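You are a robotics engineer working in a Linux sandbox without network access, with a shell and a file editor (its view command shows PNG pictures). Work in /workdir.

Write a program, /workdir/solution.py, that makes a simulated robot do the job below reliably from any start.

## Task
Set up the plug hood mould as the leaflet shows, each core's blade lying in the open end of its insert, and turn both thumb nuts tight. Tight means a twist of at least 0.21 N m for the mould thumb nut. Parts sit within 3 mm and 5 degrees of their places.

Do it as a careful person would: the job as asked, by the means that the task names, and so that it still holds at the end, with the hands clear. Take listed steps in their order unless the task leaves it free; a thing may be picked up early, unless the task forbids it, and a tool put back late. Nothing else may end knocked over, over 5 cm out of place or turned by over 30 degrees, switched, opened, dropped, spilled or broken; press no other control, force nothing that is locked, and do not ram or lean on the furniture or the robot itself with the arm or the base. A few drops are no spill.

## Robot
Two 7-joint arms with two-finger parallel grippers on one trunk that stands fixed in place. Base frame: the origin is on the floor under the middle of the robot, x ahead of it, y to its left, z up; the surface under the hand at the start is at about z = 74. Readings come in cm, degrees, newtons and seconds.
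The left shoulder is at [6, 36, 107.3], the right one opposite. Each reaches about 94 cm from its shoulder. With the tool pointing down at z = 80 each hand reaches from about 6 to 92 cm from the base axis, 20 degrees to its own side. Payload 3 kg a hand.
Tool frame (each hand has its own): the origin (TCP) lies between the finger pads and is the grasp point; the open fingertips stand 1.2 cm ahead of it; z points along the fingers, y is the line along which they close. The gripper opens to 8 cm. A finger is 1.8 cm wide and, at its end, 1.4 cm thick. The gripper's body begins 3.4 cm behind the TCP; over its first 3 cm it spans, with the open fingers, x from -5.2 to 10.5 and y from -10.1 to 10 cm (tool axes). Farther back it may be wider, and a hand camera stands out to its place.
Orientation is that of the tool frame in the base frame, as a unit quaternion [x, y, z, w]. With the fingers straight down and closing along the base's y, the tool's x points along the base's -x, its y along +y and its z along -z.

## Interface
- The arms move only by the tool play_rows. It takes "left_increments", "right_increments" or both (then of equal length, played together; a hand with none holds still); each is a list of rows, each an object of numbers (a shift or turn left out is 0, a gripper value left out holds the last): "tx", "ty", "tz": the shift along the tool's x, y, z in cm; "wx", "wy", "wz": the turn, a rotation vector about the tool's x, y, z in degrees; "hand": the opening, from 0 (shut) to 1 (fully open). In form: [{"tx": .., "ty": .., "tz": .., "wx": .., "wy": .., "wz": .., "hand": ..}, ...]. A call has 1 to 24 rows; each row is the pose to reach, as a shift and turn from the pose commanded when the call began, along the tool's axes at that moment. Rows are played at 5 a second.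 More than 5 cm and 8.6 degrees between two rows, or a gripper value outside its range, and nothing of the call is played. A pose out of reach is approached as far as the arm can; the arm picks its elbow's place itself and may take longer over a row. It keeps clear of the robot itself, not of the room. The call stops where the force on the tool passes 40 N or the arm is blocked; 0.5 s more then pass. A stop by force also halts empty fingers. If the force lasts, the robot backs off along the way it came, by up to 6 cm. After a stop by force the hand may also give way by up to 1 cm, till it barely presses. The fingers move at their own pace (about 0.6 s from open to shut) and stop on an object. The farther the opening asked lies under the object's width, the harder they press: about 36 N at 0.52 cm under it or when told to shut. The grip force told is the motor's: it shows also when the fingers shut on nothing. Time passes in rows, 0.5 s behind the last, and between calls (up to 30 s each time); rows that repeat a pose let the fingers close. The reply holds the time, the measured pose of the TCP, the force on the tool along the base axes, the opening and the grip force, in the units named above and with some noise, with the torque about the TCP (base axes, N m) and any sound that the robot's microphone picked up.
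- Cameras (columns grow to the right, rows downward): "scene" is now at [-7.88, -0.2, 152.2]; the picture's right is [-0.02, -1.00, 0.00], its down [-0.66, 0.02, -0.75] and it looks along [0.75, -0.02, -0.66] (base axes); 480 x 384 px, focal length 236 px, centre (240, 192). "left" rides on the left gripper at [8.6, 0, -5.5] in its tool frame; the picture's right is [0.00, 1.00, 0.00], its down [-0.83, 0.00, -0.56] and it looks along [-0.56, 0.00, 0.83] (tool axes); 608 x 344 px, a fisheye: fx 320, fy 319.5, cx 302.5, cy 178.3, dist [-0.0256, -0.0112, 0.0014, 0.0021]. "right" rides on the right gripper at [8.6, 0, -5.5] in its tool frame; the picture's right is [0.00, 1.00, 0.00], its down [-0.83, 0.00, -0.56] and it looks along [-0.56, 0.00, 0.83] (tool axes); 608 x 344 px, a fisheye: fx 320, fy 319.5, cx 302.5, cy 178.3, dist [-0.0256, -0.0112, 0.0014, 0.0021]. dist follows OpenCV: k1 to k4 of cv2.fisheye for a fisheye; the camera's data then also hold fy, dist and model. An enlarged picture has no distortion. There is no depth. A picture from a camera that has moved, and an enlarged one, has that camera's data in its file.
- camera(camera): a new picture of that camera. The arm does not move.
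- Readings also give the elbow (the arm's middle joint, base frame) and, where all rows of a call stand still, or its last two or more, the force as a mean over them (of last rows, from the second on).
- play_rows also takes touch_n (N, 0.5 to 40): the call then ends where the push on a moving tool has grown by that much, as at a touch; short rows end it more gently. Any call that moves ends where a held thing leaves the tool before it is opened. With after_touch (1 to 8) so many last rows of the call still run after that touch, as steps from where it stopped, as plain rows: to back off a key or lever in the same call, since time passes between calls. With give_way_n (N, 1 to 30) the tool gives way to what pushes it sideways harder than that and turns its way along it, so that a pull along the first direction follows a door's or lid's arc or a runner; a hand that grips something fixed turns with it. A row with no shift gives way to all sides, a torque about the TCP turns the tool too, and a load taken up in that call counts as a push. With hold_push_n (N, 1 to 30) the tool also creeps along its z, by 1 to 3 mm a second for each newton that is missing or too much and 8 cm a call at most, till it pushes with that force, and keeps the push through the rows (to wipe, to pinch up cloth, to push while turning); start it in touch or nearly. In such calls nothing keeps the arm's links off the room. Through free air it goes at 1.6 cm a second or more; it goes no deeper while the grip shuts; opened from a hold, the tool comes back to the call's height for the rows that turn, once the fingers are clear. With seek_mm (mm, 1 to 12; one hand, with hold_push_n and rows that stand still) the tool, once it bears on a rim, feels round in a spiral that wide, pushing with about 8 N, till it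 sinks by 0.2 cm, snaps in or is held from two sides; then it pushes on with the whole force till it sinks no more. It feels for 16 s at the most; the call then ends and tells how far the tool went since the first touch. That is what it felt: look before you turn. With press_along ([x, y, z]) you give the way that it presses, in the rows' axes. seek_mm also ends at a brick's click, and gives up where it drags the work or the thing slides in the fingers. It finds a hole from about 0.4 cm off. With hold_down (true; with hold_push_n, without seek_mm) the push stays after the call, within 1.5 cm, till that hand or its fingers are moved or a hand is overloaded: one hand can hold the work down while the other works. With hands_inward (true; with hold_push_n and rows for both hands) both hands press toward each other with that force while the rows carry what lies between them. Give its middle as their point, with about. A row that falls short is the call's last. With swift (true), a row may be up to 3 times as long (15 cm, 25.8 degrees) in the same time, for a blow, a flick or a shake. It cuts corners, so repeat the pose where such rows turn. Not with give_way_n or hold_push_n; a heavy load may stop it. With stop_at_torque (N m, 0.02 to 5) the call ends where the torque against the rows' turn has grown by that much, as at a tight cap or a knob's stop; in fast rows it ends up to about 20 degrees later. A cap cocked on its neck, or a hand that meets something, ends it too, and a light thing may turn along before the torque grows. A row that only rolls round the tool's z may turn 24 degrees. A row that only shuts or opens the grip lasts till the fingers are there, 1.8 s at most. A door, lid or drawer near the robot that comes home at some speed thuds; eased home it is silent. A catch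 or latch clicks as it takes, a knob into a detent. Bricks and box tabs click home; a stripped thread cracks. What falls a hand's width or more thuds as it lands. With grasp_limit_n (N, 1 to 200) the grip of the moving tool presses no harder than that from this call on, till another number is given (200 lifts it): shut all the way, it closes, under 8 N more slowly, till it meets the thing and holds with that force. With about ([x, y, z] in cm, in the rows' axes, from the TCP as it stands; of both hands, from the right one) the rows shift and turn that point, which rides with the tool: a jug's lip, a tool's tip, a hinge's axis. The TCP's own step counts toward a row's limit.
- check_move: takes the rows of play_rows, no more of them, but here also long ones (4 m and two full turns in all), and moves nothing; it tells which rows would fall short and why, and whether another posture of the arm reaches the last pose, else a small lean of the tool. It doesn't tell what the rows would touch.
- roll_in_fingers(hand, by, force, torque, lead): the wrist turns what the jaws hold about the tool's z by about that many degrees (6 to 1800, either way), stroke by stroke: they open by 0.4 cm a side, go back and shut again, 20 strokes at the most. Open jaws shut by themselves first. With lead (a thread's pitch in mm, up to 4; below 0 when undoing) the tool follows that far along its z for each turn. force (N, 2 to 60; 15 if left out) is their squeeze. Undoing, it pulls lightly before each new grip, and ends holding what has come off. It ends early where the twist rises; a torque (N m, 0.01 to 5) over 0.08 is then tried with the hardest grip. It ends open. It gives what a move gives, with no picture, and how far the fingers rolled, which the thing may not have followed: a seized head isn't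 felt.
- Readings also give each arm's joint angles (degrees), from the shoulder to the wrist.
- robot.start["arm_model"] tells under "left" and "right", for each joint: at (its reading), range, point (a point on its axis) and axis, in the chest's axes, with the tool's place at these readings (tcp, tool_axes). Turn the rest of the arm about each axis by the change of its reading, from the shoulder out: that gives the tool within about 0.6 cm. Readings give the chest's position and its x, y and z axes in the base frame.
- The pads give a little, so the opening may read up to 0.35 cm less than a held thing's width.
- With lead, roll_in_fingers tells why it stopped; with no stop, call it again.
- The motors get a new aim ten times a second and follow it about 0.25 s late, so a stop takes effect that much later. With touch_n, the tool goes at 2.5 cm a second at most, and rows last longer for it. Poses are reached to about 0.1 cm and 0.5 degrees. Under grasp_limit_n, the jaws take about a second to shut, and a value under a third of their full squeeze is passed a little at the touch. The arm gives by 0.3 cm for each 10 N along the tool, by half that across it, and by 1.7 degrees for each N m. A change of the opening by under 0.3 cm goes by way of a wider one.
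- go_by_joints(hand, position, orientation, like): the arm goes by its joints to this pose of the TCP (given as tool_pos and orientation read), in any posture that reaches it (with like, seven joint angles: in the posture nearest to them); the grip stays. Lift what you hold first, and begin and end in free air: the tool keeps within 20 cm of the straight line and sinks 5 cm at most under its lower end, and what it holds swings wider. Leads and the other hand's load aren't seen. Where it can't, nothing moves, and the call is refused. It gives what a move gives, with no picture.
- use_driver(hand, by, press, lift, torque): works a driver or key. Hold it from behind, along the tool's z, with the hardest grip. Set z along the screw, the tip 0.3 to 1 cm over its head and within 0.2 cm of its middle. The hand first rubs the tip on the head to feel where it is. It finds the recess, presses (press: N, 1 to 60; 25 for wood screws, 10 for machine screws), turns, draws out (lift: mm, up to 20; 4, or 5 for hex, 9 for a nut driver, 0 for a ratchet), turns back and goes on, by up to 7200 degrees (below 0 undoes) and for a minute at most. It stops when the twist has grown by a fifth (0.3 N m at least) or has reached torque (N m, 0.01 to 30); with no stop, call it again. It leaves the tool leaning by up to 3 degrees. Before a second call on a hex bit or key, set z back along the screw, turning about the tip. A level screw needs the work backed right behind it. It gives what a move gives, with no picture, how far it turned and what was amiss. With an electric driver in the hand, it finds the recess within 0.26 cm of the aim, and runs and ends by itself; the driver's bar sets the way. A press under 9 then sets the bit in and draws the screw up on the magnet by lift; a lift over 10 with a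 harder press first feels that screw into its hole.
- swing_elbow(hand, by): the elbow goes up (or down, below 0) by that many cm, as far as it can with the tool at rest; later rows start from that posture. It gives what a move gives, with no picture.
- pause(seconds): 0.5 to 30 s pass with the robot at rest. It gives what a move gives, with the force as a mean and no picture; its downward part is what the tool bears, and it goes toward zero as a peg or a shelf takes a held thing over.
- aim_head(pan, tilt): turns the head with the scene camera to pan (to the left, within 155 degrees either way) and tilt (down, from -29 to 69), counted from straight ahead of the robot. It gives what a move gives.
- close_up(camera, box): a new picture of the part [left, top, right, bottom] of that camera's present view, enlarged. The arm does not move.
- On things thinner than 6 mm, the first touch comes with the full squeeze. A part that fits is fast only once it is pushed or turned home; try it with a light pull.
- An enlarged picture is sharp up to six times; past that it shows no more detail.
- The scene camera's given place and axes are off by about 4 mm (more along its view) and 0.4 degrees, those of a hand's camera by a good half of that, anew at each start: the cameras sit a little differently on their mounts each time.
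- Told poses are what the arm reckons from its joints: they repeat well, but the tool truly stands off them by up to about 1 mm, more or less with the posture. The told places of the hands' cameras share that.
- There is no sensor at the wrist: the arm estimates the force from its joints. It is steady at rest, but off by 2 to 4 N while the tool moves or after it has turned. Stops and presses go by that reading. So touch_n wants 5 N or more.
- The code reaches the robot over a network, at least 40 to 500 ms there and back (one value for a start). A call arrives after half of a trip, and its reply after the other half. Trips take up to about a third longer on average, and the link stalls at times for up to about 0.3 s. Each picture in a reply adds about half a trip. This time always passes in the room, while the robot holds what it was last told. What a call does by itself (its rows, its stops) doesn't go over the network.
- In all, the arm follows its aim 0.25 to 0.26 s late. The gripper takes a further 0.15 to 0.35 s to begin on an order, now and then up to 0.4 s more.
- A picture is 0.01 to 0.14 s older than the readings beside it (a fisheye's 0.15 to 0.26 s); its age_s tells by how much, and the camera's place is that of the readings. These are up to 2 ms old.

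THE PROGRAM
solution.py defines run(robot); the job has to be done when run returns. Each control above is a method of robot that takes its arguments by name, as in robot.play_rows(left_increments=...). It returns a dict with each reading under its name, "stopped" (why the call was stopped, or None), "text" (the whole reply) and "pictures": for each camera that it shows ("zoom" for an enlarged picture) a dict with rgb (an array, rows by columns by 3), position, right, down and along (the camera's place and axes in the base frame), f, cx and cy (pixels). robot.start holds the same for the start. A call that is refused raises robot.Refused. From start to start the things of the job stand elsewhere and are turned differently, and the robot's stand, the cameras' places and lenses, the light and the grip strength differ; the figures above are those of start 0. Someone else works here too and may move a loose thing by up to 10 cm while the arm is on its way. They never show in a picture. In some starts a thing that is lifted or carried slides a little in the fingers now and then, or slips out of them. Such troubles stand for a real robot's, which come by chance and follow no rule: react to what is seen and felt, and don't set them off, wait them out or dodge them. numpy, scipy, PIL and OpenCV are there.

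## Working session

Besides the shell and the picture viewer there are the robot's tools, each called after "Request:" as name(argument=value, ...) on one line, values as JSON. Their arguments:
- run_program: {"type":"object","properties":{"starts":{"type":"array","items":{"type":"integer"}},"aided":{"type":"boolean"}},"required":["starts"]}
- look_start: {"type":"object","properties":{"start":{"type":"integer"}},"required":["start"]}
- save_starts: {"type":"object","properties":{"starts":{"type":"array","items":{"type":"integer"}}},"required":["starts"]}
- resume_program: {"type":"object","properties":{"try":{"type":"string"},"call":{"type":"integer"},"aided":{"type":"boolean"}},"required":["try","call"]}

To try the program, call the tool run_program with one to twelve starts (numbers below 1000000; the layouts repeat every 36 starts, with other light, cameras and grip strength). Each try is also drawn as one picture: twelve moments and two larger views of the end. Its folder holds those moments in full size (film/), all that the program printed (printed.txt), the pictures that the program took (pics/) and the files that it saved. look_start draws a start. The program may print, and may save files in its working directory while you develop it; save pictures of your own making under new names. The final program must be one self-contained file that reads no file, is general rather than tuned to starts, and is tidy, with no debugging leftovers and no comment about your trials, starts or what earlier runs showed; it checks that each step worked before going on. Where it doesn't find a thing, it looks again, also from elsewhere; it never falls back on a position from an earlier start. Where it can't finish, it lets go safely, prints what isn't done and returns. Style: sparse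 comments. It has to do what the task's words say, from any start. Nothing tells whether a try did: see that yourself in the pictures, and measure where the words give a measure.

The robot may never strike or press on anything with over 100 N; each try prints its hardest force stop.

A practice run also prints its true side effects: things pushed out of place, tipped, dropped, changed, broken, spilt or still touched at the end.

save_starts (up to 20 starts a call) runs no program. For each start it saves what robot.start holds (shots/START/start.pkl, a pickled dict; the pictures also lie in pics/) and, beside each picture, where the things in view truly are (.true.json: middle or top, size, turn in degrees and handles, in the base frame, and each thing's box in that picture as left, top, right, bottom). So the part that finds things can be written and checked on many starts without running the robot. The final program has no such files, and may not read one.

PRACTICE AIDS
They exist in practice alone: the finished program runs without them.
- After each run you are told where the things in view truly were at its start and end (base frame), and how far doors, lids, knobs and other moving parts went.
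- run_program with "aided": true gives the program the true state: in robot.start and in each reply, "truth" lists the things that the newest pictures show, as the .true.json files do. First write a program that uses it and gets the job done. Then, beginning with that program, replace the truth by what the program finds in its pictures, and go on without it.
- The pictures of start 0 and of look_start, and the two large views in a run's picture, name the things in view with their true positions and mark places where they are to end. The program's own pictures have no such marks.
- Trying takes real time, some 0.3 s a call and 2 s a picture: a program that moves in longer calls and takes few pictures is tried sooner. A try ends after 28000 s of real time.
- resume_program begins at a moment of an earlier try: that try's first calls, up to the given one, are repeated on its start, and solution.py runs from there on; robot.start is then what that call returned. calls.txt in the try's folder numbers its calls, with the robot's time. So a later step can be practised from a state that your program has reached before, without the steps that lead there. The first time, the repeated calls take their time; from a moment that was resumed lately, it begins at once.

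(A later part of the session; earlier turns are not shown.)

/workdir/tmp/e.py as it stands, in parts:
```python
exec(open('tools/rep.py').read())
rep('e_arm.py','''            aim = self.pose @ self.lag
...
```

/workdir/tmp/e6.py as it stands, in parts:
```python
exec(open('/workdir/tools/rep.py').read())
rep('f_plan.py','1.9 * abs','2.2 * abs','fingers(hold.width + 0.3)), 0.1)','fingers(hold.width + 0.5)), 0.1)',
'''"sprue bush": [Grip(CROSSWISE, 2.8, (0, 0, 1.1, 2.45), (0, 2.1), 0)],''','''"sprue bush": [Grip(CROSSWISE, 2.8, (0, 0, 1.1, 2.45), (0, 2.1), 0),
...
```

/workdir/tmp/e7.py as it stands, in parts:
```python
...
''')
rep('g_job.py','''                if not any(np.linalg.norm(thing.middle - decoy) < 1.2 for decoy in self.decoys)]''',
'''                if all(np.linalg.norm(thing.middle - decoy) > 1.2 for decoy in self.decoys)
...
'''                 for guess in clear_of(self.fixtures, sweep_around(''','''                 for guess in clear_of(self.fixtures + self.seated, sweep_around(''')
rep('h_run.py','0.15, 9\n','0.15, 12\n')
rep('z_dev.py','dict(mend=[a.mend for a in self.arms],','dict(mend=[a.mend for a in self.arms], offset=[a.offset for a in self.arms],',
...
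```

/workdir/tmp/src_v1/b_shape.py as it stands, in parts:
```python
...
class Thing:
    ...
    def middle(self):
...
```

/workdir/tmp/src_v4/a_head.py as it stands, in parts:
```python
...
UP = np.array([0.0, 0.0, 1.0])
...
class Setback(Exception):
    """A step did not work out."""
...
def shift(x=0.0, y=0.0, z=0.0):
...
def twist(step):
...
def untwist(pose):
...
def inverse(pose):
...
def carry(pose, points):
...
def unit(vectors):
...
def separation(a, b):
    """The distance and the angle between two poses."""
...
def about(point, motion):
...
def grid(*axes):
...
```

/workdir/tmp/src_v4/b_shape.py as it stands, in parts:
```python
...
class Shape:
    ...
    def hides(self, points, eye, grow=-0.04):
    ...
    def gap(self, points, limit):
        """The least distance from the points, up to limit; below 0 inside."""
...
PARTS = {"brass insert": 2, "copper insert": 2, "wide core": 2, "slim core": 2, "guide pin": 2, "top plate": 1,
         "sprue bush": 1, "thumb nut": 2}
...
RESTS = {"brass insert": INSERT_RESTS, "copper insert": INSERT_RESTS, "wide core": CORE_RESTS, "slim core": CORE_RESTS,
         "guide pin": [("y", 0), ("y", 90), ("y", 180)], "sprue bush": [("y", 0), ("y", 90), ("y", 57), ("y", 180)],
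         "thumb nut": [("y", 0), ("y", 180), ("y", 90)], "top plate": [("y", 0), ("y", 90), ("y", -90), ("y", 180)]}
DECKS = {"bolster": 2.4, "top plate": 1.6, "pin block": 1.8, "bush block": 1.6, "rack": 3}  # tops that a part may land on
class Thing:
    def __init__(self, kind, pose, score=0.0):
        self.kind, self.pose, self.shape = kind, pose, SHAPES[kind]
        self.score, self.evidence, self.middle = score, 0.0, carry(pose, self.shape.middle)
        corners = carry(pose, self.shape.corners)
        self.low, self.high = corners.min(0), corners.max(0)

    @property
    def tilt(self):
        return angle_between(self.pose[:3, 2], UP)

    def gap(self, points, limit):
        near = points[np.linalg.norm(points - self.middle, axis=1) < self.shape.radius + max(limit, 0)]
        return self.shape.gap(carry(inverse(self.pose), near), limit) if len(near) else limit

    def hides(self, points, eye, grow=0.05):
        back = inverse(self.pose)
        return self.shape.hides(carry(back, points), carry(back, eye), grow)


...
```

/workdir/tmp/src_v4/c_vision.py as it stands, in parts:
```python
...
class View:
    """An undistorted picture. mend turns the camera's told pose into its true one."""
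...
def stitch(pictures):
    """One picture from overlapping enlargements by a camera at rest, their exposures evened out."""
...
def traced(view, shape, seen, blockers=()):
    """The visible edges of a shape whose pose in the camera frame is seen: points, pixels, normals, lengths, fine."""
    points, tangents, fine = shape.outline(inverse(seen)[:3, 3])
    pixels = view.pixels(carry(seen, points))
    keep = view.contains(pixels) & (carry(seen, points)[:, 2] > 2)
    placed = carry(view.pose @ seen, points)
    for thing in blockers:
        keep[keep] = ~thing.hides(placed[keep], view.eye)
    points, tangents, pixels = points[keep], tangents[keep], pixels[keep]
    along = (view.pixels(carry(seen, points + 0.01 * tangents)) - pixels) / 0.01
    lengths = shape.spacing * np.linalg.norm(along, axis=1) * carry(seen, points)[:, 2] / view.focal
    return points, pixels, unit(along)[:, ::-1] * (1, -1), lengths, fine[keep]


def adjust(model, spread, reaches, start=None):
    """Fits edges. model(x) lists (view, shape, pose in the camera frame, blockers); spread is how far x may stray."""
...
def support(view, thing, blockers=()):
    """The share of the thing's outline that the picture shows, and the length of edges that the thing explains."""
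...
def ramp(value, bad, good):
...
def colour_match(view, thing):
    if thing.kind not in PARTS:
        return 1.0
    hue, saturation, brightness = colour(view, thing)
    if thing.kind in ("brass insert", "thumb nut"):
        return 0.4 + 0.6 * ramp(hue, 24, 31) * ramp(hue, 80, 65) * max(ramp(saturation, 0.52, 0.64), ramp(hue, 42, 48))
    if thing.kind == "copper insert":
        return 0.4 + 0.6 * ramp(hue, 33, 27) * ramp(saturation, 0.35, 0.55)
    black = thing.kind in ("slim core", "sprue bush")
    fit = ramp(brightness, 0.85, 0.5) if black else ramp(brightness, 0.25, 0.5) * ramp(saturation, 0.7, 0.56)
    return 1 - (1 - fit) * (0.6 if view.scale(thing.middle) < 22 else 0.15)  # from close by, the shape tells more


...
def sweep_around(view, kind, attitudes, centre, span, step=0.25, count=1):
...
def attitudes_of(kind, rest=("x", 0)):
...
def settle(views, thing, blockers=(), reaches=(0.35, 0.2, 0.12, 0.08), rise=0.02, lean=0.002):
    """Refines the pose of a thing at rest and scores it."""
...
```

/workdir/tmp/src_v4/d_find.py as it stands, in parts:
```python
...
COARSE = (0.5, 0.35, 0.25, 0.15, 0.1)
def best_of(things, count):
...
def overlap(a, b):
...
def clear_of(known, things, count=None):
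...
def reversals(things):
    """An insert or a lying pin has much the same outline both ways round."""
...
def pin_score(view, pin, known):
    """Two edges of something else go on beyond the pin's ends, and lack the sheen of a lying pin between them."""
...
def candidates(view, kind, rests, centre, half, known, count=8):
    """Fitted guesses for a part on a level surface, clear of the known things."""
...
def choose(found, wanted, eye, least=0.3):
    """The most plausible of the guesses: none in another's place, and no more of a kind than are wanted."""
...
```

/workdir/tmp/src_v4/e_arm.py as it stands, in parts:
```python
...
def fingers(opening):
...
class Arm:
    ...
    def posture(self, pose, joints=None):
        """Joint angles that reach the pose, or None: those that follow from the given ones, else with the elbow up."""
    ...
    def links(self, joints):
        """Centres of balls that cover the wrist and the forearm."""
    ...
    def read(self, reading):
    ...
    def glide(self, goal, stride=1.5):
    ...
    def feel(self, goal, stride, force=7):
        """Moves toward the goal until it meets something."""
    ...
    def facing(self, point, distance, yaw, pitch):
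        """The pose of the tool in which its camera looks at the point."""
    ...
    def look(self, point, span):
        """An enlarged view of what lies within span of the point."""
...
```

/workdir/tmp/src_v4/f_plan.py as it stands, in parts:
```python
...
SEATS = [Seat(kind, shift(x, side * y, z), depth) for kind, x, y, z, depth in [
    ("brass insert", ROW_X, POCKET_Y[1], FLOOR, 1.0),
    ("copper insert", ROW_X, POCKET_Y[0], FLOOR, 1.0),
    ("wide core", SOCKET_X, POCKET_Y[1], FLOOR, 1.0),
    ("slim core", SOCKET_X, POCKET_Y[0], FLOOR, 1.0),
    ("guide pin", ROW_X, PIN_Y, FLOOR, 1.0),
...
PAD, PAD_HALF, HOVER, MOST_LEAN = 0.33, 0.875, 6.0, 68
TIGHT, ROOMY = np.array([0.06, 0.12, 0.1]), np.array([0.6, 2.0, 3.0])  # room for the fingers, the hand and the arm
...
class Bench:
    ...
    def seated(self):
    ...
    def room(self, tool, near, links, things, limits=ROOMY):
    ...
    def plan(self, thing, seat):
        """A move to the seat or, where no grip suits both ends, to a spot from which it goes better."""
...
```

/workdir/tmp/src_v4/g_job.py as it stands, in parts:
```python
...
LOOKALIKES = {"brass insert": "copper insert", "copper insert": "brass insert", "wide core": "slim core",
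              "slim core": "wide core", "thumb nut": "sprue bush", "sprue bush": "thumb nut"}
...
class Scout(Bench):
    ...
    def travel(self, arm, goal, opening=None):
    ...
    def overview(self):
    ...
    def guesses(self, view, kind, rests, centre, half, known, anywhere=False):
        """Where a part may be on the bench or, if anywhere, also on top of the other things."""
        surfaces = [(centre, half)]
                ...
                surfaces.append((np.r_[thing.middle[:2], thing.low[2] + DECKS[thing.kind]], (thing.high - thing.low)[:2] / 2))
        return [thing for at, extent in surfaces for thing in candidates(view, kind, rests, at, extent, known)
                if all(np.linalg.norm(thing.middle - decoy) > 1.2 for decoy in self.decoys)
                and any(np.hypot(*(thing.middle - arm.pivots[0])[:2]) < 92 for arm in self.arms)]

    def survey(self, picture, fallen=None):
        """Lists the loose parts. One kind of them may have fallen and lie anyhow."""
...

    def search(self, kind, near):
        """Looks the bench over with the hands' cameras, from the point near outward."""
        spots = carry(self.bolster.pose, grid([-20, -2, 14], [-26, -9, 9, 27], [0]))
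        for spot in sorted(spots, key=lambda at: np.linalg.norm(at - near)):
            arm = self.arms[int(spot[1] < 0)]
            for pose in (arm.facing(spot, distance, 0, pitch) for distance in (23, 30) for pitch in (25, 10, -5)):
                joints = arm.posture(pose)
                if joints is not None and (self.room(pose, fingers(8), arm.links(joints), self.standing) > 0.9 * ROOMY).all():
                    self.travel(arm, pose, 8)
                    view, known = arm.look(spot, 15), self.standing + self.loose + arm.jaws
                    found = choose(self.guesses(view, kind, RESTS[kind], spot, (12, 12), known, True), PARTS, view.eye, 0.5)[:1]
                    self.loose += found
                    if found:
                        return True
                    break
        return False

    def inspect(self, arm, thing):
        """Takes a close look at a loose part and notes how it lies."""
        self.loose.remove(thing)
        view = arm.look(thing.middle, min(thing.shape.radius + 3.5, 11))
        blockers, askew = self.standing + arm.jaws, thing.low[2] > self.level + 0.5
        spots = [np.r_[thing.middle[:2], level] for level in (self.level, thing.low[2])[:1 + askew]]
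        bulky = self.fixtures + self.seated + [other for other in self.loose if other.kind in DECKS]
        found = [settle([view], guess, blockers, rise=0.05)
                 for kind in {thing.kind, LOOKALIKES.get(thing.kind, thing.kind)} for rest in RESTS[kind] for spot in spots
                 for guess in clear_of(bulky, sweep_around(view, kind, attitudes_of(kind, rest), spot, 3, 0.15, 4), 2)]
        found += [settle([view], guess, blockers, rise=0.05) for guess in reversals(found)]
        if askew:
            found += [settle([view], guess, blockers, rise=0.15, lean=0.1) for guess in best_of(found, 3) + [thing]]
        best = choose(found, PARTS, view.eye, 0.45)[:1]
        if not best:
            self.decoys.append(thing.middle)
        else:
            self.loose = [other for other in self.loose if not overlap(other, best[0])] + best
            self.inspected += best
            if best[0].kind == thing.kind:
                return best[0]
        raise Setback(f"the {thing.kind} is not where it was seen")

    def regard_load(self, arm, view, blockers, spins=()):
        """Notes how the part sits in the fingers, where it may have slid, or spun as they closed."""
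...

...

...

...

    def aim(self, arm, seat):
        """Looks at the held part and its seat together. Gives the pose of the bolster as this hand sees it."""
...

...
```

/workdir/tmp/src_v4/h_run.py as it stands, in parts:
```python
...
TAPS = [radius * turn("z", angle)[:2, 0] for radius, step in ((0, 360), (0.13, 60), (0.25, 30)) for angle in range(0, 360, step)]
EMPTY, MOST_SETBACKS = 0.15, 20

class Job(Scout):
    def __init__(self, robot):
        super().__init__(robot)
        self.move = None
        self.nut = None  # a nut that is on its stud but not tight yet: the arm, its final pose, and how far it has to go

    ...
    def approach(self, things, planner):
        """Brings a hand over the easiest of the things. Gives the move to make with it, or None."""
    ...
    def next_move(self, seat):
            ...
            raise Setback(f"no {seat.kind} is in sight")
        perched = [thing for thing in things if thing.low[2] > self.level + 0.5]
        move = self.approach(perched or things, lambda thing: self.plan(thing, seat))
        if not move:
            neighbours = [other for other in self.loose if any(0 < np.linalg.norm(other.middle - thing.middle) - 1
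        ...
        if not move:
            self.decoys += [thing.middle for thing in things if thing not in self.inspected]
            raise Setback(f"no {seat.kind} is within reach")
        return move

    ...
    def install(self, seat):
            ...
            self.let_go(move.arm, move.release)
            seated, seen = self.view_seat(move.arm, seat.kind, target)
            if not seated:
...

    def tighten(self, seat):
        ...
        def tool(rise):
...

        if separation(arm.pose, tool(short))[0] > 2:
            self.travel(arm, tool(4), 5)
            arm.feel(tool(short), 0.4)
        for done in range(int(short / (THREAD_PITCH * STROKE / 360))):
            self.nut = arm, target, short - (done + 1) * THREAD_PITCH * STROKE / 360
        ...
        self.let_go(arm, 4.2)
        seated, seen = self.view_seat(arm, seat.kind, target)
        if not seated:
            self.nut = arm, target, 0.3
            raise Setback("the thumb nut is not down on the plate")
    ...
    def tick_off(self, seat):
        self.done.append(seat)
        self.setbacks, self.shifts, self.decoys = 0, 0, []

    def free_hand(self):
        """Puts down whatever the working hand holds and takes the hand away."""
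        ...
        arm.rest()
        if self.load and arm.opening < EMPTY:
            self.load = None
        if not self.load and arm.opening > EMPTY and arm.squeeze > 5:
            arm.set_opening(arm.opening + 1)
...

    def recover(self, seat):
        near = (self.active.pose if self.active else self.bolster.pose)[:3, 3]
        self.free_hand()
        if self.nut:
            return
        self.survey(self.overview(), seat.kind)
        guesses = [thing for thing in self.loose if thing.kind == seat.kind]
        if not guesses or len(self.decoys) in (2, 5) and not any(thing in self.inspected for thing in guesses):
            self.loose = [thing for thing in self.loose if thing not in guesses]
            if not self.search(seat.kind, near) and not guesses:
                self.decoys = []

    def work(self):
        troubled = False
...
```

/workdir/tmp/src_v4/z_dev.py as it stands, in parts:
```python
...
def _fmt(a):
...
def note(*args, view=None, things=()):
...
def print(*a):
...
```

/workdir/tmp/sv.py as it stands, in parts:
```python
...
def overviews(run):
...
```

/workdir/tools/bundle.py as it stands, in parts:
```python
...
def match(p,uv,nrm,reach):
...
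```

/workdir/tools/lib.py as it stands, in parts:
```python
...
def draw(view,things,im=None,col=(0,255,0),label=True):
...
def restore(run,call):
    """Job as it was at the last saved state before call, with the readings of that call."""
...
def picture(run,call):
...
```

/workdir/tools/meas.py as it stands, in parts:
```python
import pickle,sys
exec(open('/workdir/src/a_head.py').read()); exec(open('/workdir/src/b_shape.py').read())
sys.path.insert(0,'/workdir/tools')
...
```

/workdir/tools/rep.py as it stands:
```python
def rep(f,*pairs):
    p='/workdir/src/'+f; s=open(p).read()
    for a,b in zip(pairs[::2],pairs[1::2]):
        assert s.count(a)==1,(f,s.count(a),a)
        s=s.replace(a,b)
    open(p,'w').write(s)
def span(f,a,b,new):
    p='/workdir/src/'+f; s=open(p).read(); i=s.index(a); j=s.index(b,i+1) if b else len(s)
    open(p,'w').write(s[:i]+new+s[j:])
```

```bash
cd /workdir && cat > tmp/e1.py <<'E'
exec(open('tools/rep.py').read())
rep('c_vision.py',
"        keep[keep] = ~thing.hides(placed[keep], view.eye)\n",
"        keep[keep] = ~thing.hides(placed[keep], view.eye, max(2.2 * seen[2, 3] / view.focal, 0.05))\n",
"""        return 0.4 + 0.6 * ramp(hue, 24, 31) * ramp(hue, 80, 65) * max(ramp(saturation, 0.52, 0.64), ramp(hue, 42, 48))
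""",
"""        return 0.4 + 0.6 * ramp(hue, 24, 31) * ramp(hue, 80, 65) * ramp(saturation + 0.3 * ramp(hue, 42, 48), 0.52, 0.64)
""")
rep('b_shape.py',"    def hides(self, points, eye, grow=0.05):\n","    def hides(self, points, eye, grow):\n")
rep('f_plan.py',
"""    @property
    def standing(self):
""",
"""    @property
    def due(self):
        \"\"\"The next part, as it is to sit.\"\"\"
        seat = SEATS[len(self.done)]
        return Thing(seat.kind, self.bolster.pose @ seat.pose)

    @property
    def standing(self):
""")
rep('g_job.py',
"""        return [thing for at, extent in surfaces for thing in candidates(view, kind, rests, at, extent, known)
                if all(np.linalg.norm(thing.middle - decoy) > 1.2 for decoy in self.decoys)
""",
"""        found = [thing for at, extent in surfaces for thing in candidates(view, kind, rests, at, extent, known)]
        found += [settle([view], self.due, known)] if anywhere else []
        return [thing for thing in found if all(np.linalg.norm(thing.middle - decoy) > 1.2 for decoy in self.decoys)
""",
"also on top of the other things.","also on top of the other things or in its seat.")
span('g_job.py',"    def search(self","    def regard_load",'''    def search(self, kind, near):
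        """Looks the bench over with the hands' cameras, from the point near outward."""
        spots = carry(self.bolster.pose, grid([-20, -2, 14], [-26, -9, 9, 27], [0]))
        for spot in [np.r_[near[:2], self.level]] + sorted(spots, key=lambda at: np.linalg.norm(at - near)):
            arm = self.arms[int(spot[1] < 0)]
            for pose in (arm.facing(spot, distance, 0, pitch) for distance in (23, 30) for pitch in (25, 10, -5)):
                joints = arm.posture(pose)
                if joints is not None and (self.room(pose, fingers(8), arm.links(joints), self.standing) > 0.9 * ROOMY).all():
                    self.travel(arm, pose, 8)
                    view, known = arm.look(spot, 15), self.standing + self.loose + arm.jaws
                    found = [thing for thing in self.guesses(view, kind, RESTS[kind], spot, (12, 12), known, True) if thing.evidence > 1.4]
                    found = choose(found, PARTS, view.eye, 0.45)[:1]
                    self.loose += found
                    if found:
                        return True
                    break
        return False

    def inspect(self, arm, thing):
        """Takes a close look at a loose part and notes how it lies."""
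        self.loose.remove(thing)
        view = arm.look(thing.middle, min(thing.shape.radius + 3.5, 11))
        blockers, askew = self.standing + arm.jaws, thing.low[2] > self.level + 0.5
        spots = [np.r_[thing.middle[:2], level] for level in (self.level, thing.low[2])[:1 + askew]]
        bulky = self.fixtures + self.seated + [other for other in self.loose if other.kind in DECKS]
        found = [settle([view], guess, blockers, rise=0.05)
                 for kind in {thing.kind, LOOKALIKES.get(thing.kind, thing.kind)} for rest in RESTS[kind] for spot in spots
                 for guess in clear_of(bulky + [self.bolster] * (spot is spots[0]),
                                       sweep_around(view, kind, attitudes_of(kind, rest), spot, 3, 0.15, 4), 2)]
        found += [settle([view], guess, blockers, rise=0.05) for guess in reversals(found)]
        if askew:
            found += [settle([view], guess, blockers, rise=0.15, lean=0.1) for guess in best_of(found, 3) + [thing]]
        for pin in found if thing.kind == "guide pin" else ():
            if pin.tilt > 10:
                pin.score = pin_score(view, pin, blockers)
            elif thing.tilt < 10 and np.linalg.norm(pin.middle - thing.middle) < 0.6:
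                pin.score += 0.12  # it mirrors the mat and is faint, but two cameras agree
        seen = choose(found, PARTS, view.eye, 0.45)
        wanted = [other for other in seen if other.kind == thing.kind][:1]
        for new in seen[:1] + wanted:
            self.loose = [other for other in self.loose if not overlap(other, new)] + [new]
            self.inspected.append(new)
        if not wanted:
            self.decoys.append(thing.middle)
            raise Setback(f"the {thing.kind} is not where it was seen")
        return wanted[0]

''')
span('g_job.py',"    def aim(self",None,'''    def locate_mould(self, view, seat, blockers):
        """The pose of the bolster as the picture shows it round the seat, or None."""
        mould = [self.bolster] + self.seated
        base = mould.pop(-1 if seat.kind == "sprue bush" else 0)
        spot, blockers, fits = carry(self.bolster.pose @ seat.pose, UP * seat.depth), mould + blockers, []
        for start in grid([0, -0.5, 0.5], [0, -0.5, 0.5]):
            x = adjust(lambda x: [(view, base.shape, inverse(view.pose) @ about(spot, twist(x)) @ base.pose, blockers)],
                       [0.2, 0.2, 0.06, 0.002, 0.002, 0.006], (0.35, 0.25, 0.15, 0.1, 0.07), np.r_[start, 0, 0, 0, 0])
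            fits.append((support(view, Thing(base.kind, about(spot, twist(x)) @ base.pose), blockers)[0], x))
            if fits[0][0] > 0.6:
                break
        score, x = max(fits, key=lambda fit: fit[0] * (1.1 if fit is fits[0] else 1))
        note("aim", twist(x), np.array([score, len(fits)]), view=view, things=[blockers[-1], Thing(base.kind, about(spot, twist(x)) @ base.pose)])
        return about(spot, twist(x * (1, 1, 1, 0, 0, 1))) @ self.bolster.pose if score > 0.35 else None

    def aim(self, arm, seat):
        """Looks at the held part and its seat together. Gives the pose of the bolster as this hand sees it."""
        part = Thing(seat.kind, arm.pose @ self.load.pose) if self.load else self.due
        view = arm.look(carry(part.pose, (0, 0, 0.3)), 7)
        if self.load and self.regard_load(arm, view, [self.bolster] + self.seated + arm.jaws) < 0.3:
            raise Setback(f"the {seat.kind} sits badly in the fingers")
        mould = self.locate_mould(view, seat, arm.jaws + [part])
        if mould is None:
            raise Setback("the bolster is not where it was seen")
        return mould

    def view_seat(self, arm, seat):
        """Looks at a part that was let go in its seat. Gives whether it sits there, and the part as seen, if at all."""
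        expected, blockers = self.due, [self.bolster] + self.seated + arm.jaws
        view = arm.look(expected.middle, min(expected.shape.radius + 3, 11))
        mould = self.locate_mould(view, seat, arm.jaws + [expected])
        if mould is not None:
            expected = Thing(seat.kind, mould @ seat.pose)
        there = settle([view], expected, blockers, (0.2, 0.12, 0.08))
        astray = [settle([view], Thing(seat.kind, shift(z=rise) @ expected.pose), blockers, rise=0.1, lean=0.05) for rise in (0.5, 1)]
        astray = [thing for thing in astray if np.linalg.norm(np.cross(thing.middle - there.middle, unit(there.middle - view.eye))) > 0.2]
        astray += [settle([view], thing, blockers) for thing in reversals([there])]
        best = max([there] + astray, key=lambda thing: thing.score * (1.15 if thing is there else 1))
        note("seat", there, there.middle - expected.middle, astray, view=view, things=[best])
        if best.score < 0.25:
            return False, None
        return best is there and np.linalg.norm(there.middle - expected.middle) < min(0.27, there.score - 0.33), best


''')
rep('h_run.py',
"""        perched = [thing for thing in things if thing.low[2] > self.level + 0.5]
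        move = self.approach(perched or things, lambda thing: self.plan(thing, seat))
""",
"""        things = [thing for thing in things if thing.low[2] > self.level + 0.5 and self.bolster.gap(thing.middle[None], 5) < 5] or things
        move = self.approach(things, lambda thing: self.plan(thing, seat))
""",
"""            self.decoys += [thing.middle for thing in things if thing not in self.inspected]
""",
"""            self.decoys += [thing.middle for thing in things]
            self.inspected = [thing for thing in self.inspected if thing not in things]
""",
"seated, seen = self.view_seat(move.arm, seat.kind, target)","seated, seen = self.view_seat(move.arm, seat)",
"""            self.travel(arm, tool(4), 5)
            arm.feel(tool(short), 0.4)
""",
"""            target = self.due.pose
            self.travel(arm, tool(HOVER), 5)
            target = self.aim(arm, seat) @ seat.pose
            arm.glide(tool(3))
            for _ in range(2):
                arm.feel(tool(short), 0.4)
            if separation(arm.pose, tool(short))[0] > 0.3:
                raise Setback("the fingers met something on the way to the thumb nut")
""",
"""        seated, seen = self.view_seat(arm, seat.kind, target)
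        if not seated:
""",
"""        if not self.view_seat(arm, seat)[0]:
""",
"""        if self.load and arm.opening < EMPTY:
            self.load = None
""",
"""        if self.load and arm.opening < EMPTY:
            self.load, self.lost_at = None, arm.pose[:3, 3]
""",
"""        self.move = None
""",
"""        self.move, self.lost_at = None, None
""",
"self.setbacks, self.shifts, self.decoys = 0, 0, []","self.setbacks, self.shifts, self.decoys, self.lost_at = 0, 0, [], None",
"EMPTY, MOST_SETBACKS = 0.15, 20","EMPTY, MOST_SETBACKS = 0.15, 24")
span('h_run.py',"    def recover(self","    def work(",'''    def recover(self, seat):
        self.free_hand()
        self.survey(self.overview(), None if self.nut else seat.kind)
        guesses = [thing for thing in self.loose if thing.kind == seat.kind]
        misled = self.decoys and self.setbacks % 3 == 0 and not any(thing in self.inspected for thing in guesses)
        if not self.nut and (misled or not guesses):
            self.loose = [thing for thing in self.loose if thing not in guesses]
            if not self.search(seat.kind, self.bolster.middle if self.lost_at is None else self.lost_at):
                self.loose += guesses
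                self.decoys = self.decoys if guesses and self.setbacks % 9 else []

''')
E
python3 tmp/e1.py && tools/build.sh dev; export OMP_NUM_THREADS=1; (python3 tmp/sv_all.py 019,020,021 0 > tmp/o0.txt & python3 tmp/sv_all.py 019,020,021 1 > tmp/o1.txt; wait); cat tmp/o0.txt tmp/o1.txt | sort -n | sed 's/minsat ....//' | awk 'NF>2 || $2<14'
```

```text
1926 lines
36 14  guide T[3.5 2.8] F[1.8 1.2]
37 14  wide T[6.4 4.5] F[3.2] | guide T[2.4 1.9] F[1.2]
49 14  top T[55.2 29.3] F[26.3]
59 14  wide T[7.  4.9] F[3.3] | guide T[2.8 0.9] F[0.6 0.2]
61 13  guide T[3.1] F[1.4 1.2 0.8]
67 14  guide T[3.1 1.3] F[0.8 0.2]
114 14  sprue T[] F[0.2]
116 14  top T[59.1 31.9] F[29.9 10.7]
119 14  guide T[3.3 1.3] F[1.1]
120 14  guide T[3.1] F[0.5]
123 14  guide T[3.2 1.1] F[0.9]
124 14  top T[53.5 28.8] F[25.9]
125 13  wide T[8.5] F[5.2 3.4]
126 14  top T[50.9 28.1] F[26.  25.6]
130 14  wide T[6.3] F[]
132 14  guide T[3.9] F[1.4 1.  0.9]
134 14  wide T[6.8 5.5] F[3.4] | guide T[2.5] F[1.3 0.7 0.5]
136 13  guide T[3.  1.7] F[1.6 0.5] | sprue T[6.1] F[4.1]
137 13  guide T[2.9 1.3] F[1.8 0.5]
140 14  guide T[3.3 0.6] F[0.4]
```

```bash
cd /workdir && cat > tmp/e2.py <<'E'
exec(open('tools/rep.py').read())
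rep('h_run.py',"""                self.decoys = self.decoys if guesses and self.setbacks % 9 else []
""","""                if not guesses or self.setbacks % 9 == 0:
                    self.decoys = []  # one of them may have been the part after all
""")
rep('g_job.py',"""        part = Thing(seat.kind, arm.pose @ self.load.pose) if self.load else self.due
        view = arm.look(carry(part.pose, (0, 0, 0.3)), 7)
""","""        def part():
            return Thing(seat.kind, arm.pose @ self.load.pose) if self.load else self.due

        view = arm.look(carry(part().pose, (0, 0, 0.3)), 7)
""","arm.jaws + [part])","arm.jaws + [part()])")
E
python3 tmp/e2.py; cat > tmp/seats.py <<'E'
exec(open('tools/lib.py').read())
import re
R=[]
def note(*a,**k):
    if a[0]=='seat': R.append((a[1].score,np.linalg.norm(a[2])))
    if a[0]=='aim': R.append((a[2],np.linalg.norm(a[1][:2,3])))
out=[]
for run in [r[5:] for p in ('018','019','020','021') for r in sorted(glob.glob('runs/%s_*'%p))][int(sys.argv[1])::2]:
    for l in open(f'runs/{run}/trace.txt'):
        m=re.match(r'#(\d+) seat ([a-z ]+)\[.*?s(\d\.\d+) e.*?\{(.*?)\} \[(.*?)\]',l)
        if not m: continue
        c=int(m[1]); j=restore(run,c-1); side=j.log[c-1][1]['camera']; arm=j.arms[side=='right']; p=picture(run,c)
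        arm.look=lambda *a: View(dict(p,position=p['position']+arm.offset),arm.mend)
        seat=SEATS[len(j.done)]; assert seat.kind==m[2]; R.clear(); ok,_=j.view_seat(arm,seat)
        out.append((run,c,m[2],bool(ok),float(m[3]),np.linalg.norm(np.array(m[5].split(),float)),*R[1],*R[0][0],R[0][1],m[4]))
pickle.dump(out,open('tmp/seats%s.pkl'%sys.argv[1],'wb'))
E
export OMP_NUM_THREADS=1; (python3 tmp/seats.py 0 & python3 tmp/seats.py 1; wait); python3 - <<'E'
import pickle,numpy as np
np.set_printoptions(precision=2,suppress=True)
O=sum((pickle.load(open('/workdir/tmp/seats%d.pkl'%i,'rb')) for i in(0,1)),[])
for k in sorted({o[2] for o in O}):
    a=np.array([o[4:11] for o in O if o[2]==k and o[3]])
    print(k,len(a),'old off',np.percentile(a[:,1],[50,95,100]),'new off',np.percentile(a[:,3],[50,95,100]),'score',np.percentile(a[:,2],[0,5,50]),'mould',np.percentile(a[:,4],[0,5,50]),'margin',(np.minimum(.27,a[:,2]-.33)-a[:,3]).min().round(2))
for o in O:
    if not o[3] or 'WRONG' in o[-1] or o[0].endswith('128') and o[2]=='thumb nut': print(o[:4],np.array(o[4:11]),o[-1])
E
```

```text
brass insert 88 old off [0.04 0.09 0.13] new off [0.05 0.06 0.07] score [0.64 0.67 0.71] mould [0.76 0.78 0.83] margin 0.2
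copper insert 88 old off [0.08 0.1  0.11] new off [0.08 0.1  0.1 ] score [0.7  0.72 0.83] mould [0.78 0.81 0.86] margin 0.17
guide pin 81 old off [0.04 0.12 0.21] new off [0.04 0.06 0.08] score [0.5  0.59 0.69] mould [0.68 0.72 0.8 ] margin 0.15
slim core 84 old off [0.05 0.09 0.1 ] new off [0.05 0.08 0.09] score [0.7  0.74 0.8 ] mould [0.73 0.78 0.89] margin 0.18
sprue bush 40 old off [0.05 0.15 0.22] new off [0.05 0.11 0.2 ] score [0.78 0.8  0.82] mould [0.83 0.84 0.9 ] margin 0.07
thumb nut 82 old off [0.05 0.13 0.16] new off [0.02 0.03 0.11] score [0.45 0.63 0.67] mould [0.47 0.66 0.79] margin 0.01
top plate 39 old off [0.06 0.11 0.12] new off [0.06 0.14 0.16] score [0.79 0.83 0.91] mould [0.78 0.79 0.83] margin 0.11
wide core 86 old off [0.05 0.09 0.13] new off [0.04 0.07 0.09] score [0.68 0.7  0.77] mould [0.73 0.75 0.86] margin 0.18
('018_start35', 219, 'guide pin', False) [0.47 0.28 0.31 0.23 0.73 1.   0.18] WRONG 0.01 1.02 -0.37 h0 T34
('018_start35', 292, 'top plate', False) [0.43 0.13 0.21 0.12 0.7  1.   0.63] 0.01 -0.16 0.04 h0 T0
('021_start128', 286, 'thumb nut', True) [0.66 0.06 0.69 0.03 0.77 1.   0.05] -0.13 -0.02 -0.00 h0 T0
('021_start128', 360, 'thumb nut', True) [0.46 0.14 0.51 0.1  0.5  9.   0.16] 0.13 -0.02 -0.04 h0 T0
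('021_start128', 388, 'thumb nut', True) [0.29 0.11 0.45 0.11 0.47 9.   0.26] 0.17 -0.10 -0.04 h0 T0
('021_start128', 426, 'thumb nut', True) [0.21 0.05 0.45 0.02 0.58 9.   0.64] 0.32 -0.33 -0.04 h0 T0
('018_start3', 231, 'guide pin', False) [0.3  0.45 0.27 0.62 0.66 1.   0.06] WRONG 0.04 -0.22 -0.63 h0 T53
('020_start122', 219, 'top plate', False) [0.5  0.06 0.54 0.04 0.86 1.   0.02] 0.00 0.07 -0.35 h0 T2
```

```bash
cd /workdir && cat > tmp/t2.py <<'E'
exec(open('tools/lib.py').read())
run='021_start128'; ims=[]
for c in (360,388):
    j=restore(run,c-1); side=j.log[c-1][1]['camera']; arm=j.arms[side=='right']; p=picture(run,c)
    view=View(dict(p,position=p['position']+arm.offset),arm.mend)
    print(p.get('age_s'),untwist(arm.mend)*[1,1,1,57,57,57],arm.offset,j.level,[(t['name'][:9],t['centre'],t['yaw'],t['tilt']) for t in j.log[c-1][2]['truth'] if t['name'][:5] in('mould','guide')])
    T=[j.bolster,j.seated[10],j.due]; spot=j.due.middle; best=None
    for st in grid([0,-.3],[0,.3],[0,-.4,.4]):
        x=adjust(lambda x:[(view,t.shape,inverse(view.pose)@about(spot,twist(x))@t.pose,[o for o in j.seated[:10]+T if o is not t]) for t in T],[.5,.5,.5,.03,.03,.03],COARSE+(.07,),np.r_[st,0,0,0])
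        S=[Thing(t.kind,about(spot,twist(x))@t.pose) for t in T]; sc=[support(view,s,[o for o in j.seated[:10]+S if o is not s])[0] for s in S]
        if best is None or sum(sc)>best[0]: best=sum(sc),x,sc,S
    print(best[1]*[1,1,1,57,57,57],np.array(best[2])); ims.append(draw(view,best[3],label=False))
cv2.imwrite('tmp/m.png',np.hstack(ims))
E
OMP_NUM_THREADS=1 python3 tmp/t2.py
```

```text
0.232 [ 0.23  0.06  0.16  0.01 -0.19  0.41] [0.07 0.02 0.12] 73.97100603647827 [('guide pin', [64.1, 2.3, 77.5], 77.0, 0), ('guide pin', [64.2, -14.1, 77.5], -129.0, 0), ('mould top', [64.1, -5.9, 78.2], -90.0, 0), ('mould thu', [64.0, 4.9, 79.8], 8.0, 0), ('mould thu', [64.3, -16.7, 79.8], 70.0, 0), ('mould bol', [62.8, -5.9, 77.6], -89.0, 0), ('guide pin', [78.0, 13.7, 74.9], -90.0, 0)]
[-0.29  0.1   0.03 -0.13  0.06  0.38] [0.75 0.86 0.66]
0.236 [ 0.23  0.06  0.16  0.01 -0.19  0.41] [0.07 0.02 0.12] 73.97100603647827 [('guide pin', [64.0, 2.4, 77.5], 77.0, 0), ('guide pin', [64.2, -13.9, 77.5], -128.0, 0), ('mould top', [64.1, -5.8, 78.2], -90.0, 0), ('mould thu', [64.0, 5.0, 79.8], 4.0, 0), ('mould thu', [64.2, -16.6, 79.8], 70.0, 0), ('mould bol', [62.8, -5.8, 77.6], -89.0, 0), ('guide pin', [78.0, 13.7, 74.9], -90.0, 0)]
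[-0.3   0.22  0.03 -0.01  0.05  0.3 ] [0.75 0.81 0.65]
```

View /workdir/tmp/m.png

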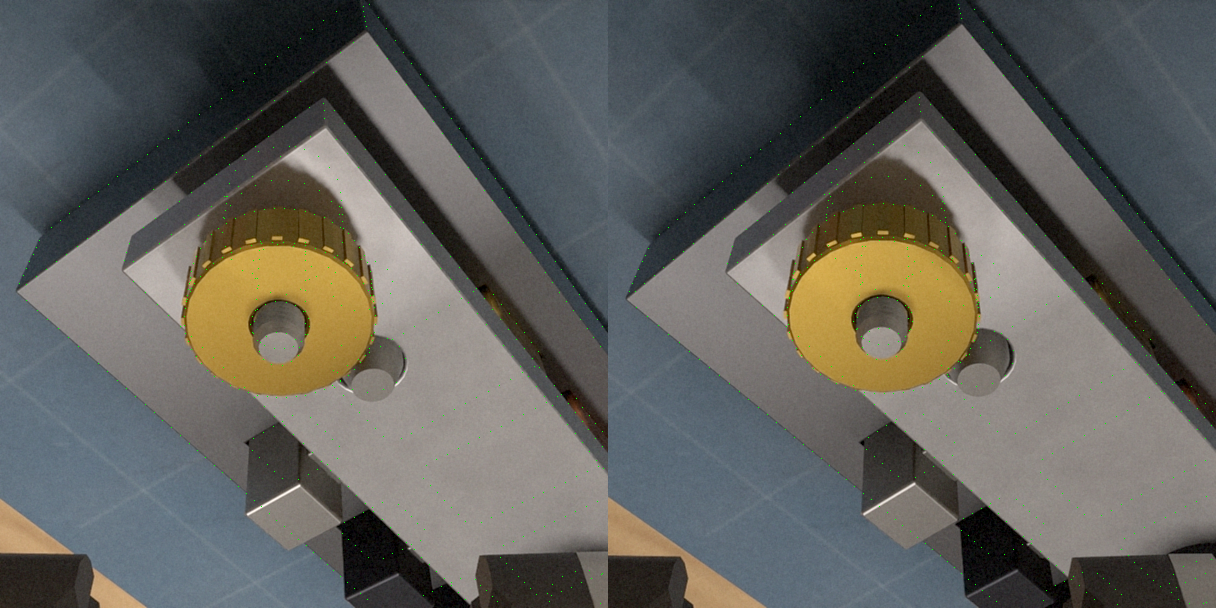

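```bash
cd /workdir && cat > tmp/e3.py <<'E'
exec(open('tools/rep.py').read())
span('g_job.py',"        spot, blockers, fits = carry(","    def aim(self",'''        spot, blockers = carry(self.bolster.pose @ seat.pose, UP * seat.depth), mould + blockers

        def fitted(start, spread):
            x = adjust(lambda x: [(view, base.shape, inverse(view.pose) @ about(spot, twist(x)) @ base.pose, blockers)],
                       [spread, spread, 0.06, 0.002, 0.002, 0.03 * spread], (0.35, 0.25, 0.15, 0.1, 0.07), np.r_[start, 0, 0, 0, 0])
            return support(view, Thing(base.kind, about(spot, twist(x)) @ base.pose), blockers)[0], x

        score, x = fitted((0, 0), 0.2)
        if score < 0.65:
            score, x = max([(score + 0.05, x)] + [fitted(start, 1) for start in grid(*[[-0.5, 0, 0.5]] * 2)], key=lambda fit: fit[0])
        note("aim", twist(x), np.array([score, 1]), view=view, things=[blockers[-1], Thing(base.kind, about(spot, twist(x)) @ base.pose)])
        return about(spot, twist(x * (1, 1, 1, 0, 0, 1))) @ self.bolster.pose if score > 0.4 else None

''')
E
python3 tmp/e3.py; cat > tmp/seats_sum.py <<'E'
import pickle,numpy as np
np.set_printoptions(precision=2,suppress=True)
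O=sum((pickle.load(open('/workdir/tmp/seats%d.pkl'%i,'rb')) for i in(0,1)),[])
for k in sorted({o[2] for o in O}):
    a=np.array([o[4:11] for o in O if o[2]==k and o[3]])
    print(k,len(a),'new off',np.percentile(a[:,3],[50,95,100]),'score',np.percentile(a[:,2],[0,5,50]),'mould',np.percentile(a[:,4],[0,5,50]),'margin',(np.minimum(.27,a[:,2]-.33)-a[:,3]).min().round(2))
for o in O:
    if not o[3] or 'WRONG' in o[-1] or o[0].endswith('128') and o[2]=='thumb nut' or o[7]>.15: print(o[:4],np.array(o[4:11]),o[-1])
E
export OMP_NUM_THREADS=1; (python3 tmp/seats.py 0 & python3 tmp/seats.py 1; wait); python3 tmp/seats_sum.py
```

```text
brass insert 88 new off [0.05 0.06 0.07] score [0.64 0.67 0.71] mould [0.76 0.78 0.83] margin 0.2
copper insert 88 new off [0.08 0.1  0.1 ] score [0.7  0.72 0.83] mould [0.78 0.81 0.86] margin 0.17
guide pin 81 new off [0.04 0.06 0.08] score [0.5  0.59 0.69] mould [0.68 0.72 0.8 ] margin 0.15
slim core 84 new off [0.05 0.08 0.09] score [0.7  0.74 0.8 ] mould [0.73 0.78 0.89] margin 0.18
sprue bush 40 new off [0.05 0.11 0.2 ] score [0.78 0.8  0.82] mould [0.83 0.84 0.9 ] margin 0.07
thumb nut 82 new off [0.02 0.03 0.11] score [0.45 0.63 0.67] mould [0.52 0.66 0.79] margin 0.01
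top plate 39 new off [0.06 0.14 0.16] score [0.79 0.83 0.91] mould [0.78 0.79 0.83] margin 0.11
wide core 86 new off [0.04 0.07 0.09] score [0.68 0.7  0.77] mould [0.73 0.75 0.86] margin 0.18
('018_start35', 219, 'guide pin', False) [0.47 0.28 0.31 0.23 0.73 1.   0.18] WRONG 0.01 1.02 -0.37 h0 T34
('018_start35', 292, 'top plate', False) [0.43 0.13 0.21 0.12 0.7  1.   0.63] 0.01 -0.16 0.04 h0 T0
('019_start63', 288, 'top plate', True) [0.83 0.04 0.84 0.16 0.82 1.   0.07] 0.01 0.02 0.00 h0 T0
('019_start63', 306, 'sprue bush', True) [0.83 0.11 0.82 0.16 0.93 1.   0.01] 0.04 0.03 -0.03 h0 T0
('021_start128', 286, 'thumb nut', True) [0.66 0.06 0.69 0.03 0.77 1.   0.05] -0.13 -0.02 -0.00 h0 T0
('021_start128', 360, 'thumb nut', True) [0.46 0.14 0.51 0.1  0.55 1.   0.16] 0.13 -0.02 -0.04 h0 T0
('021_start128', 388, 'thumb nut', True) [0.29 0.11 0.45 0.11 0.52 1.   0.26] 0.17 -0.10 -0.04 h0 T0
('021_start128', 426, 'thumb nut', True) [0.21 0.05 0.45 0.02 0.58 1.   0.65] 0.32 -0.33 -0.04 h0 T0
('018_start3', 231, 'guide pin', False) [0.3  0.45 0.27 0.62 0.66 1.   0.06] WRONG 0.04 -0.22 -0.63 h0 T53
('018_start6', 262, 'sprue bush', True) [0.82 0.22 0.81 0.2  0.83 1.   0.42] 0.18 0.34 0.01 h0 T0
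('020_start122', 219, 'top plate', False) [0.5  0.06 0.54 0.04 0.86 1.   0.02] 0.00 0.07 -0.35 h0 T2
('021_start136', 303, 'top plate', True) [0.86 0.07 0.87 0.16 0.8  1.   0.11] -0.01 -0.05 0.02 h-0 T0
```

```bash
cd /workdir && python3 tools/hist.py 021_start140 "brass" 30 135 | cut -c1-190
```

```text
  T30 [58.2, 25.3, 75.0] y-125 t0
  T30 [67.1, 15.9, 75.0] y-70 t0
#31 inspect left bra[58.3 25.3 74.9] h-34 t0 s0.5 e9.9 -> bra[58.1 25.2 74.9] h-36 t0 s0.7 e16.0 (1.0s)
#31 plan bra[58.1 25.2 74.9] h-36 t0 s0.7 e16.0 bra@-5.4 -> Move(left c1.8 w4.0 hc0.6 open6.2/5.2 pick y-126 l0 end y-90 l0 SEAT sl0 at[0. 0. 2.1]) (0.2s)
  T37 [58.2, 25.4, 78.0] y-125 t0
  T38 [64.3, -6.3, 80.4] y-90 t0
  T39 [64.3, -6.4, 78.5] y-90 t0
  T42 [64.3, -6.3, 77.8] y-90 t0
  T43 [64.3, -6.4, 76.4] y-90 t0
#46 plan bra[67.1 15.9 74.9] h20 t0 s0.5 e8.3 bra@5.4 -> Move(left c1.2 w4.0 hc0.6 open6.2/5.2 pick y-70 l0 end y-90 l0 SEAT sl0 at[0. 0. 2.1]) (0.1s)
#48 inspect left bra[67.1 15.9 74.9] h20 t0 s0.5 e8.3 -> bra[67.0 15.8 74.9] h20 t0 s0.7 e15.1 (0.5s)
#48 plan bra[67.0 15.8 74.9] h20 t0 s0.7 e15.1 bra@5.4 -> Move(left c1.2 w4.0 hc0.6 open6.2/5.2 pick y-70 l0 end y-90 l0 SEAT sl0 at[0. 0. 2.1]) (0.1s)
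  T54 [67.0, 16.0, 78.0] y-70 t0
  T55 [64.3, 4.3, 76.8] y-90 t29
SB bra: stopped in row 11 (left hand): the held thing left the tool; the commanded pose is now the measured one
#65 found bra[62.3 0.6 77.3] h1 t180 s0.6 e6.8X
#65 plan bra[62.3 0.6 77.3] h1 t180 s0.6 e6.8X bra@5.4 -> Move(left c8.4 w4.0 hc0.8 open6.2/5.2 pick y-89 l45 end y-180 l38 SHIFT sl0 at[ 0. 1.1 -0.1]) (2.9s)
#68 inspect left bra[62.3 0.6 77.3] h1 t180 s0.6 e6.8X -> bra[64.2 0.7 77.5] h92 t90 s0.5 e7.2X (1.1s)
#68 plan bra[64.2 0.7 77.5] h92 t90 s0.5 e7.2X bra@5.4 -> Move(left c7.3 w4.0 hc0.5 open6.2/5.2 pick y-178 l60 end y-150 l30 SHIFT sl0 at[-0. -1.2 2. ]) (1.5s)
#71 inspect left bra[64.2 0.7 77.5] h92 t90 s0.5 e7.2X -> bra[64.1 0.8 77.7] h-0 t85 s0.8 e15.0X (1.2s)
#71 plan bra[64.1 0.8 77.7] h-0 t85 s0.8 e15.0X bra@5.4 -> Move(left c7.3 w4.0 hc0.5 open6.2/5.2 pick y-90 l33 end y60 l52 SHIFT sl0 at[-0. -0.9 2.3]) (1.0s)
#75 inspect left bra[64.1 0.8 77.7] h-0 t85 s0.8 e15.0X -> bra[64.7 -1.3 77.5] h180 t180 s0.6 e7.6X (1.2s)
#75 plan bra[64.7 -1.3 77.5] h180 t180 s0.6 e7.6X bra@5.4 -> Move(left c6.8 w4.0 hc0.5 open6.2/5.2 pick y90 l45 end y-135 l30 SHIFT sl0 at[0. 0. 0.4]) (3.2s)
SB bra: the bra is not in the fingers
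#92 found bra[ 91.4 -41.4 74.9] h-22 t0 s0.7 e4.5X
#92 plan bra[ 91.4 -41.4 74.9] h-22 t0 s0.7 e4.5X bra@5.4 -> None (5.7s)
SB bra: no bra is within reach
#98 found bra[62.2 0.6 77.3] h1 t180 s0.6 e6.6X
#98 plan bra[62.2 0.6 77.3] h1 t180 s0.6 e6.6X bra@5.4 -> Move(left c8.4 w4.0 hc0.8 open6.2/5.2 pick y-89 l45 end y-180 l38 SHIFT sl0 at[ 0. 1.1 -0.1]) (3.1s)
#101 inspect left bra[62.2 0.6 77.3] h1 t180 s0.6 e6.6X -> bra[63.3 0.8 77.6] h-180 t88 s0.6 e7.0X (1.1s)
#101 plan bra[63.3 0.8 77.6] h-180 t88 s0.6 e7.0X bra@5.4 -> Move(left c7.1 w4.0 hc0.5 open6.2/5.2 pick y-92 l43 end y-150 l38 SHIFT sl0 at[-0. -0.9 2.3]) (2.9s)
SB bra: the bra is not in the fingers
#116 found bra[62.3 0.6 77.3] h1 t180 s0.6 e6.5X
#116 plan bra[62.3 0.6 77.3] h1 t180 s0.6 e6.5X bra@5.4 -> Move(left c8.4 w4.0 hc0.8 open6.2/5.2 pick y-89 l45 end y-180 l38 SHIFT sl0 at[ 0. 1.1 -0.1]) (3.1s)
#119 inspect left bra[62.3 0.6 77.3] h1 t180 s0.6 e6.5X -> bra[64.3 0.7 78.5] h-17 t89 s0.7 e6.4X (1.1s)
#119 plan bra[64.3 0.7 78.5] h-17 t89 s0.7 e6.4X bra@5.4 -> Move(left c7.1 w2.4 hc0.8 open4.6/3.6 pick y-87 l44 end y-150 l38 SHIFT sl0 at[-1.2 0. 2.3]) (2.5s)
SB bra: the bra is not in the fingers
#134 found bra[62.3 0.6 77.3] h-179 t0 s0.3 e3.2X
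#134 plan bra[62.3 0.6 77.3] h-179 t0 s0.3 e3.2X bra@5.4 -> Move(left c3.0 w4.0 hc0.0 open6.2/5.2 pick y-89 l0 end y-90 l0 SHIFT sl0 at[0. 0. 1.6]) (1.3s)
```

```bash
cd /workdir && cat > tmp/t3.py <<'E'
__name__='x'
exec(open('tmp/sv.py').read())
run='021_start128'; c=360
j=restore(run,c-1); side=j.log[c-1][1]['camera']; arm=j.arms[side=='right']; p=picture(run,c)
view=View(dict(p,position=p['position']+arm.offset),arm.mend); seat=SEATS[13]
base=j.bolster; spot, blockers = carry(j.bolster.pose @ seat.pose, UP * seat.depth), j.seated+arm.jaws+[j.due]
for start in grid(*[[-0.5, 0, 0.5]] * 2):
    x = adjust(lambda x: [(view, base.shape, inverse(view.pose) @ about(spot, twist(x)) @ base.pose, blockers)],[1, 1, 0.06, 0.002, 0.002, 0.03], (0.35, 0.25, 0.15, 0.1, 0.07), np.r_[start, 0, 0, 0, 0])
    print(start,x*[1,1,1,57,57,57],support(view, Thing(base.kind, about(spot, twist(x)) @ base.pose), blockers))
print(support(view,Thing('bolster',shift(-.29,.1,.03)@base.pose),blockers))
run='021_start140'; j=restore(run,64); j.loose=[t for t in j.loose if t.kind!='brass insert']
C=[o for o in overviews(run) if o[-1]==65][0]; view=View(stitch([picture(run,c) for c in C]),j.head_mend)
G=j.guesses(view,'brass insert',RESTS['brass insert'],carry(j.bolster.pose,(-2,0,0)),(36,42),j.standing+j.loose,True)
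print(_fmt(sorted(G,key=lambda t:-t.evidence*t.score)[:5]))
E
OMP_NUM_THREADS=1 python3 tmp/t3.py
```

```text
[-0.5 -0.5] [-0.67 -0.78 -0.46  0.03 -0.07  0.14] [ 0.53 12.77]
[-0.5  0. ] [-0.47 -0.06 -0.3   0.13  0.14 -0.62] [ 0.46 11.74]
[-0.5  0.5] [-0.61  0.39 -0.41  0.09 -0.09 -0.19] [0.35 6.61]
[ 0.  -0.5] [-0.08 -0.54  0.23 -0.06  0.25  0.22] [ 0.53 12.21]
[0. 0.] [-0.03  0.15  0.28  0.06  0.27 -0.09] [ 0.5  13.28]
[0.  0.5] [ 0.    0.6   0.27 -0.1   0.32 -0.13] [0.36 6.87]
[ 0.5 -0.5] [ 0.43 -0.59 -0.01 -0.01 -0.    0.84] [0.27 2.  ]
[0.5 0. ] [ 0.52  0.06 -0.01  0.06  0.05 -0.07] [0.29 2.98]
[0.5 0.5] [ 0.54  0.48 -0.12 -0.01  0.01 -0.01] [ 0.16 -2.77]
[ 0.69 22.67]
[brass insert[60.48 -6.2  78.37] h35 t90 s0.35 e2.4; brass insert[60.44 -6.2  78.37] h163 t90 s0.35 e2.3; brass insert[60.49 -6.21 78.37] h-139 t90 s0.35 e2.3; brass insert[ 92.04 -41.67  75.97] h-112 t90 s0.39 e1.9; brass insert[60.45 -6.2  78.37] h-68 t90 s0.35 e2.1]
```

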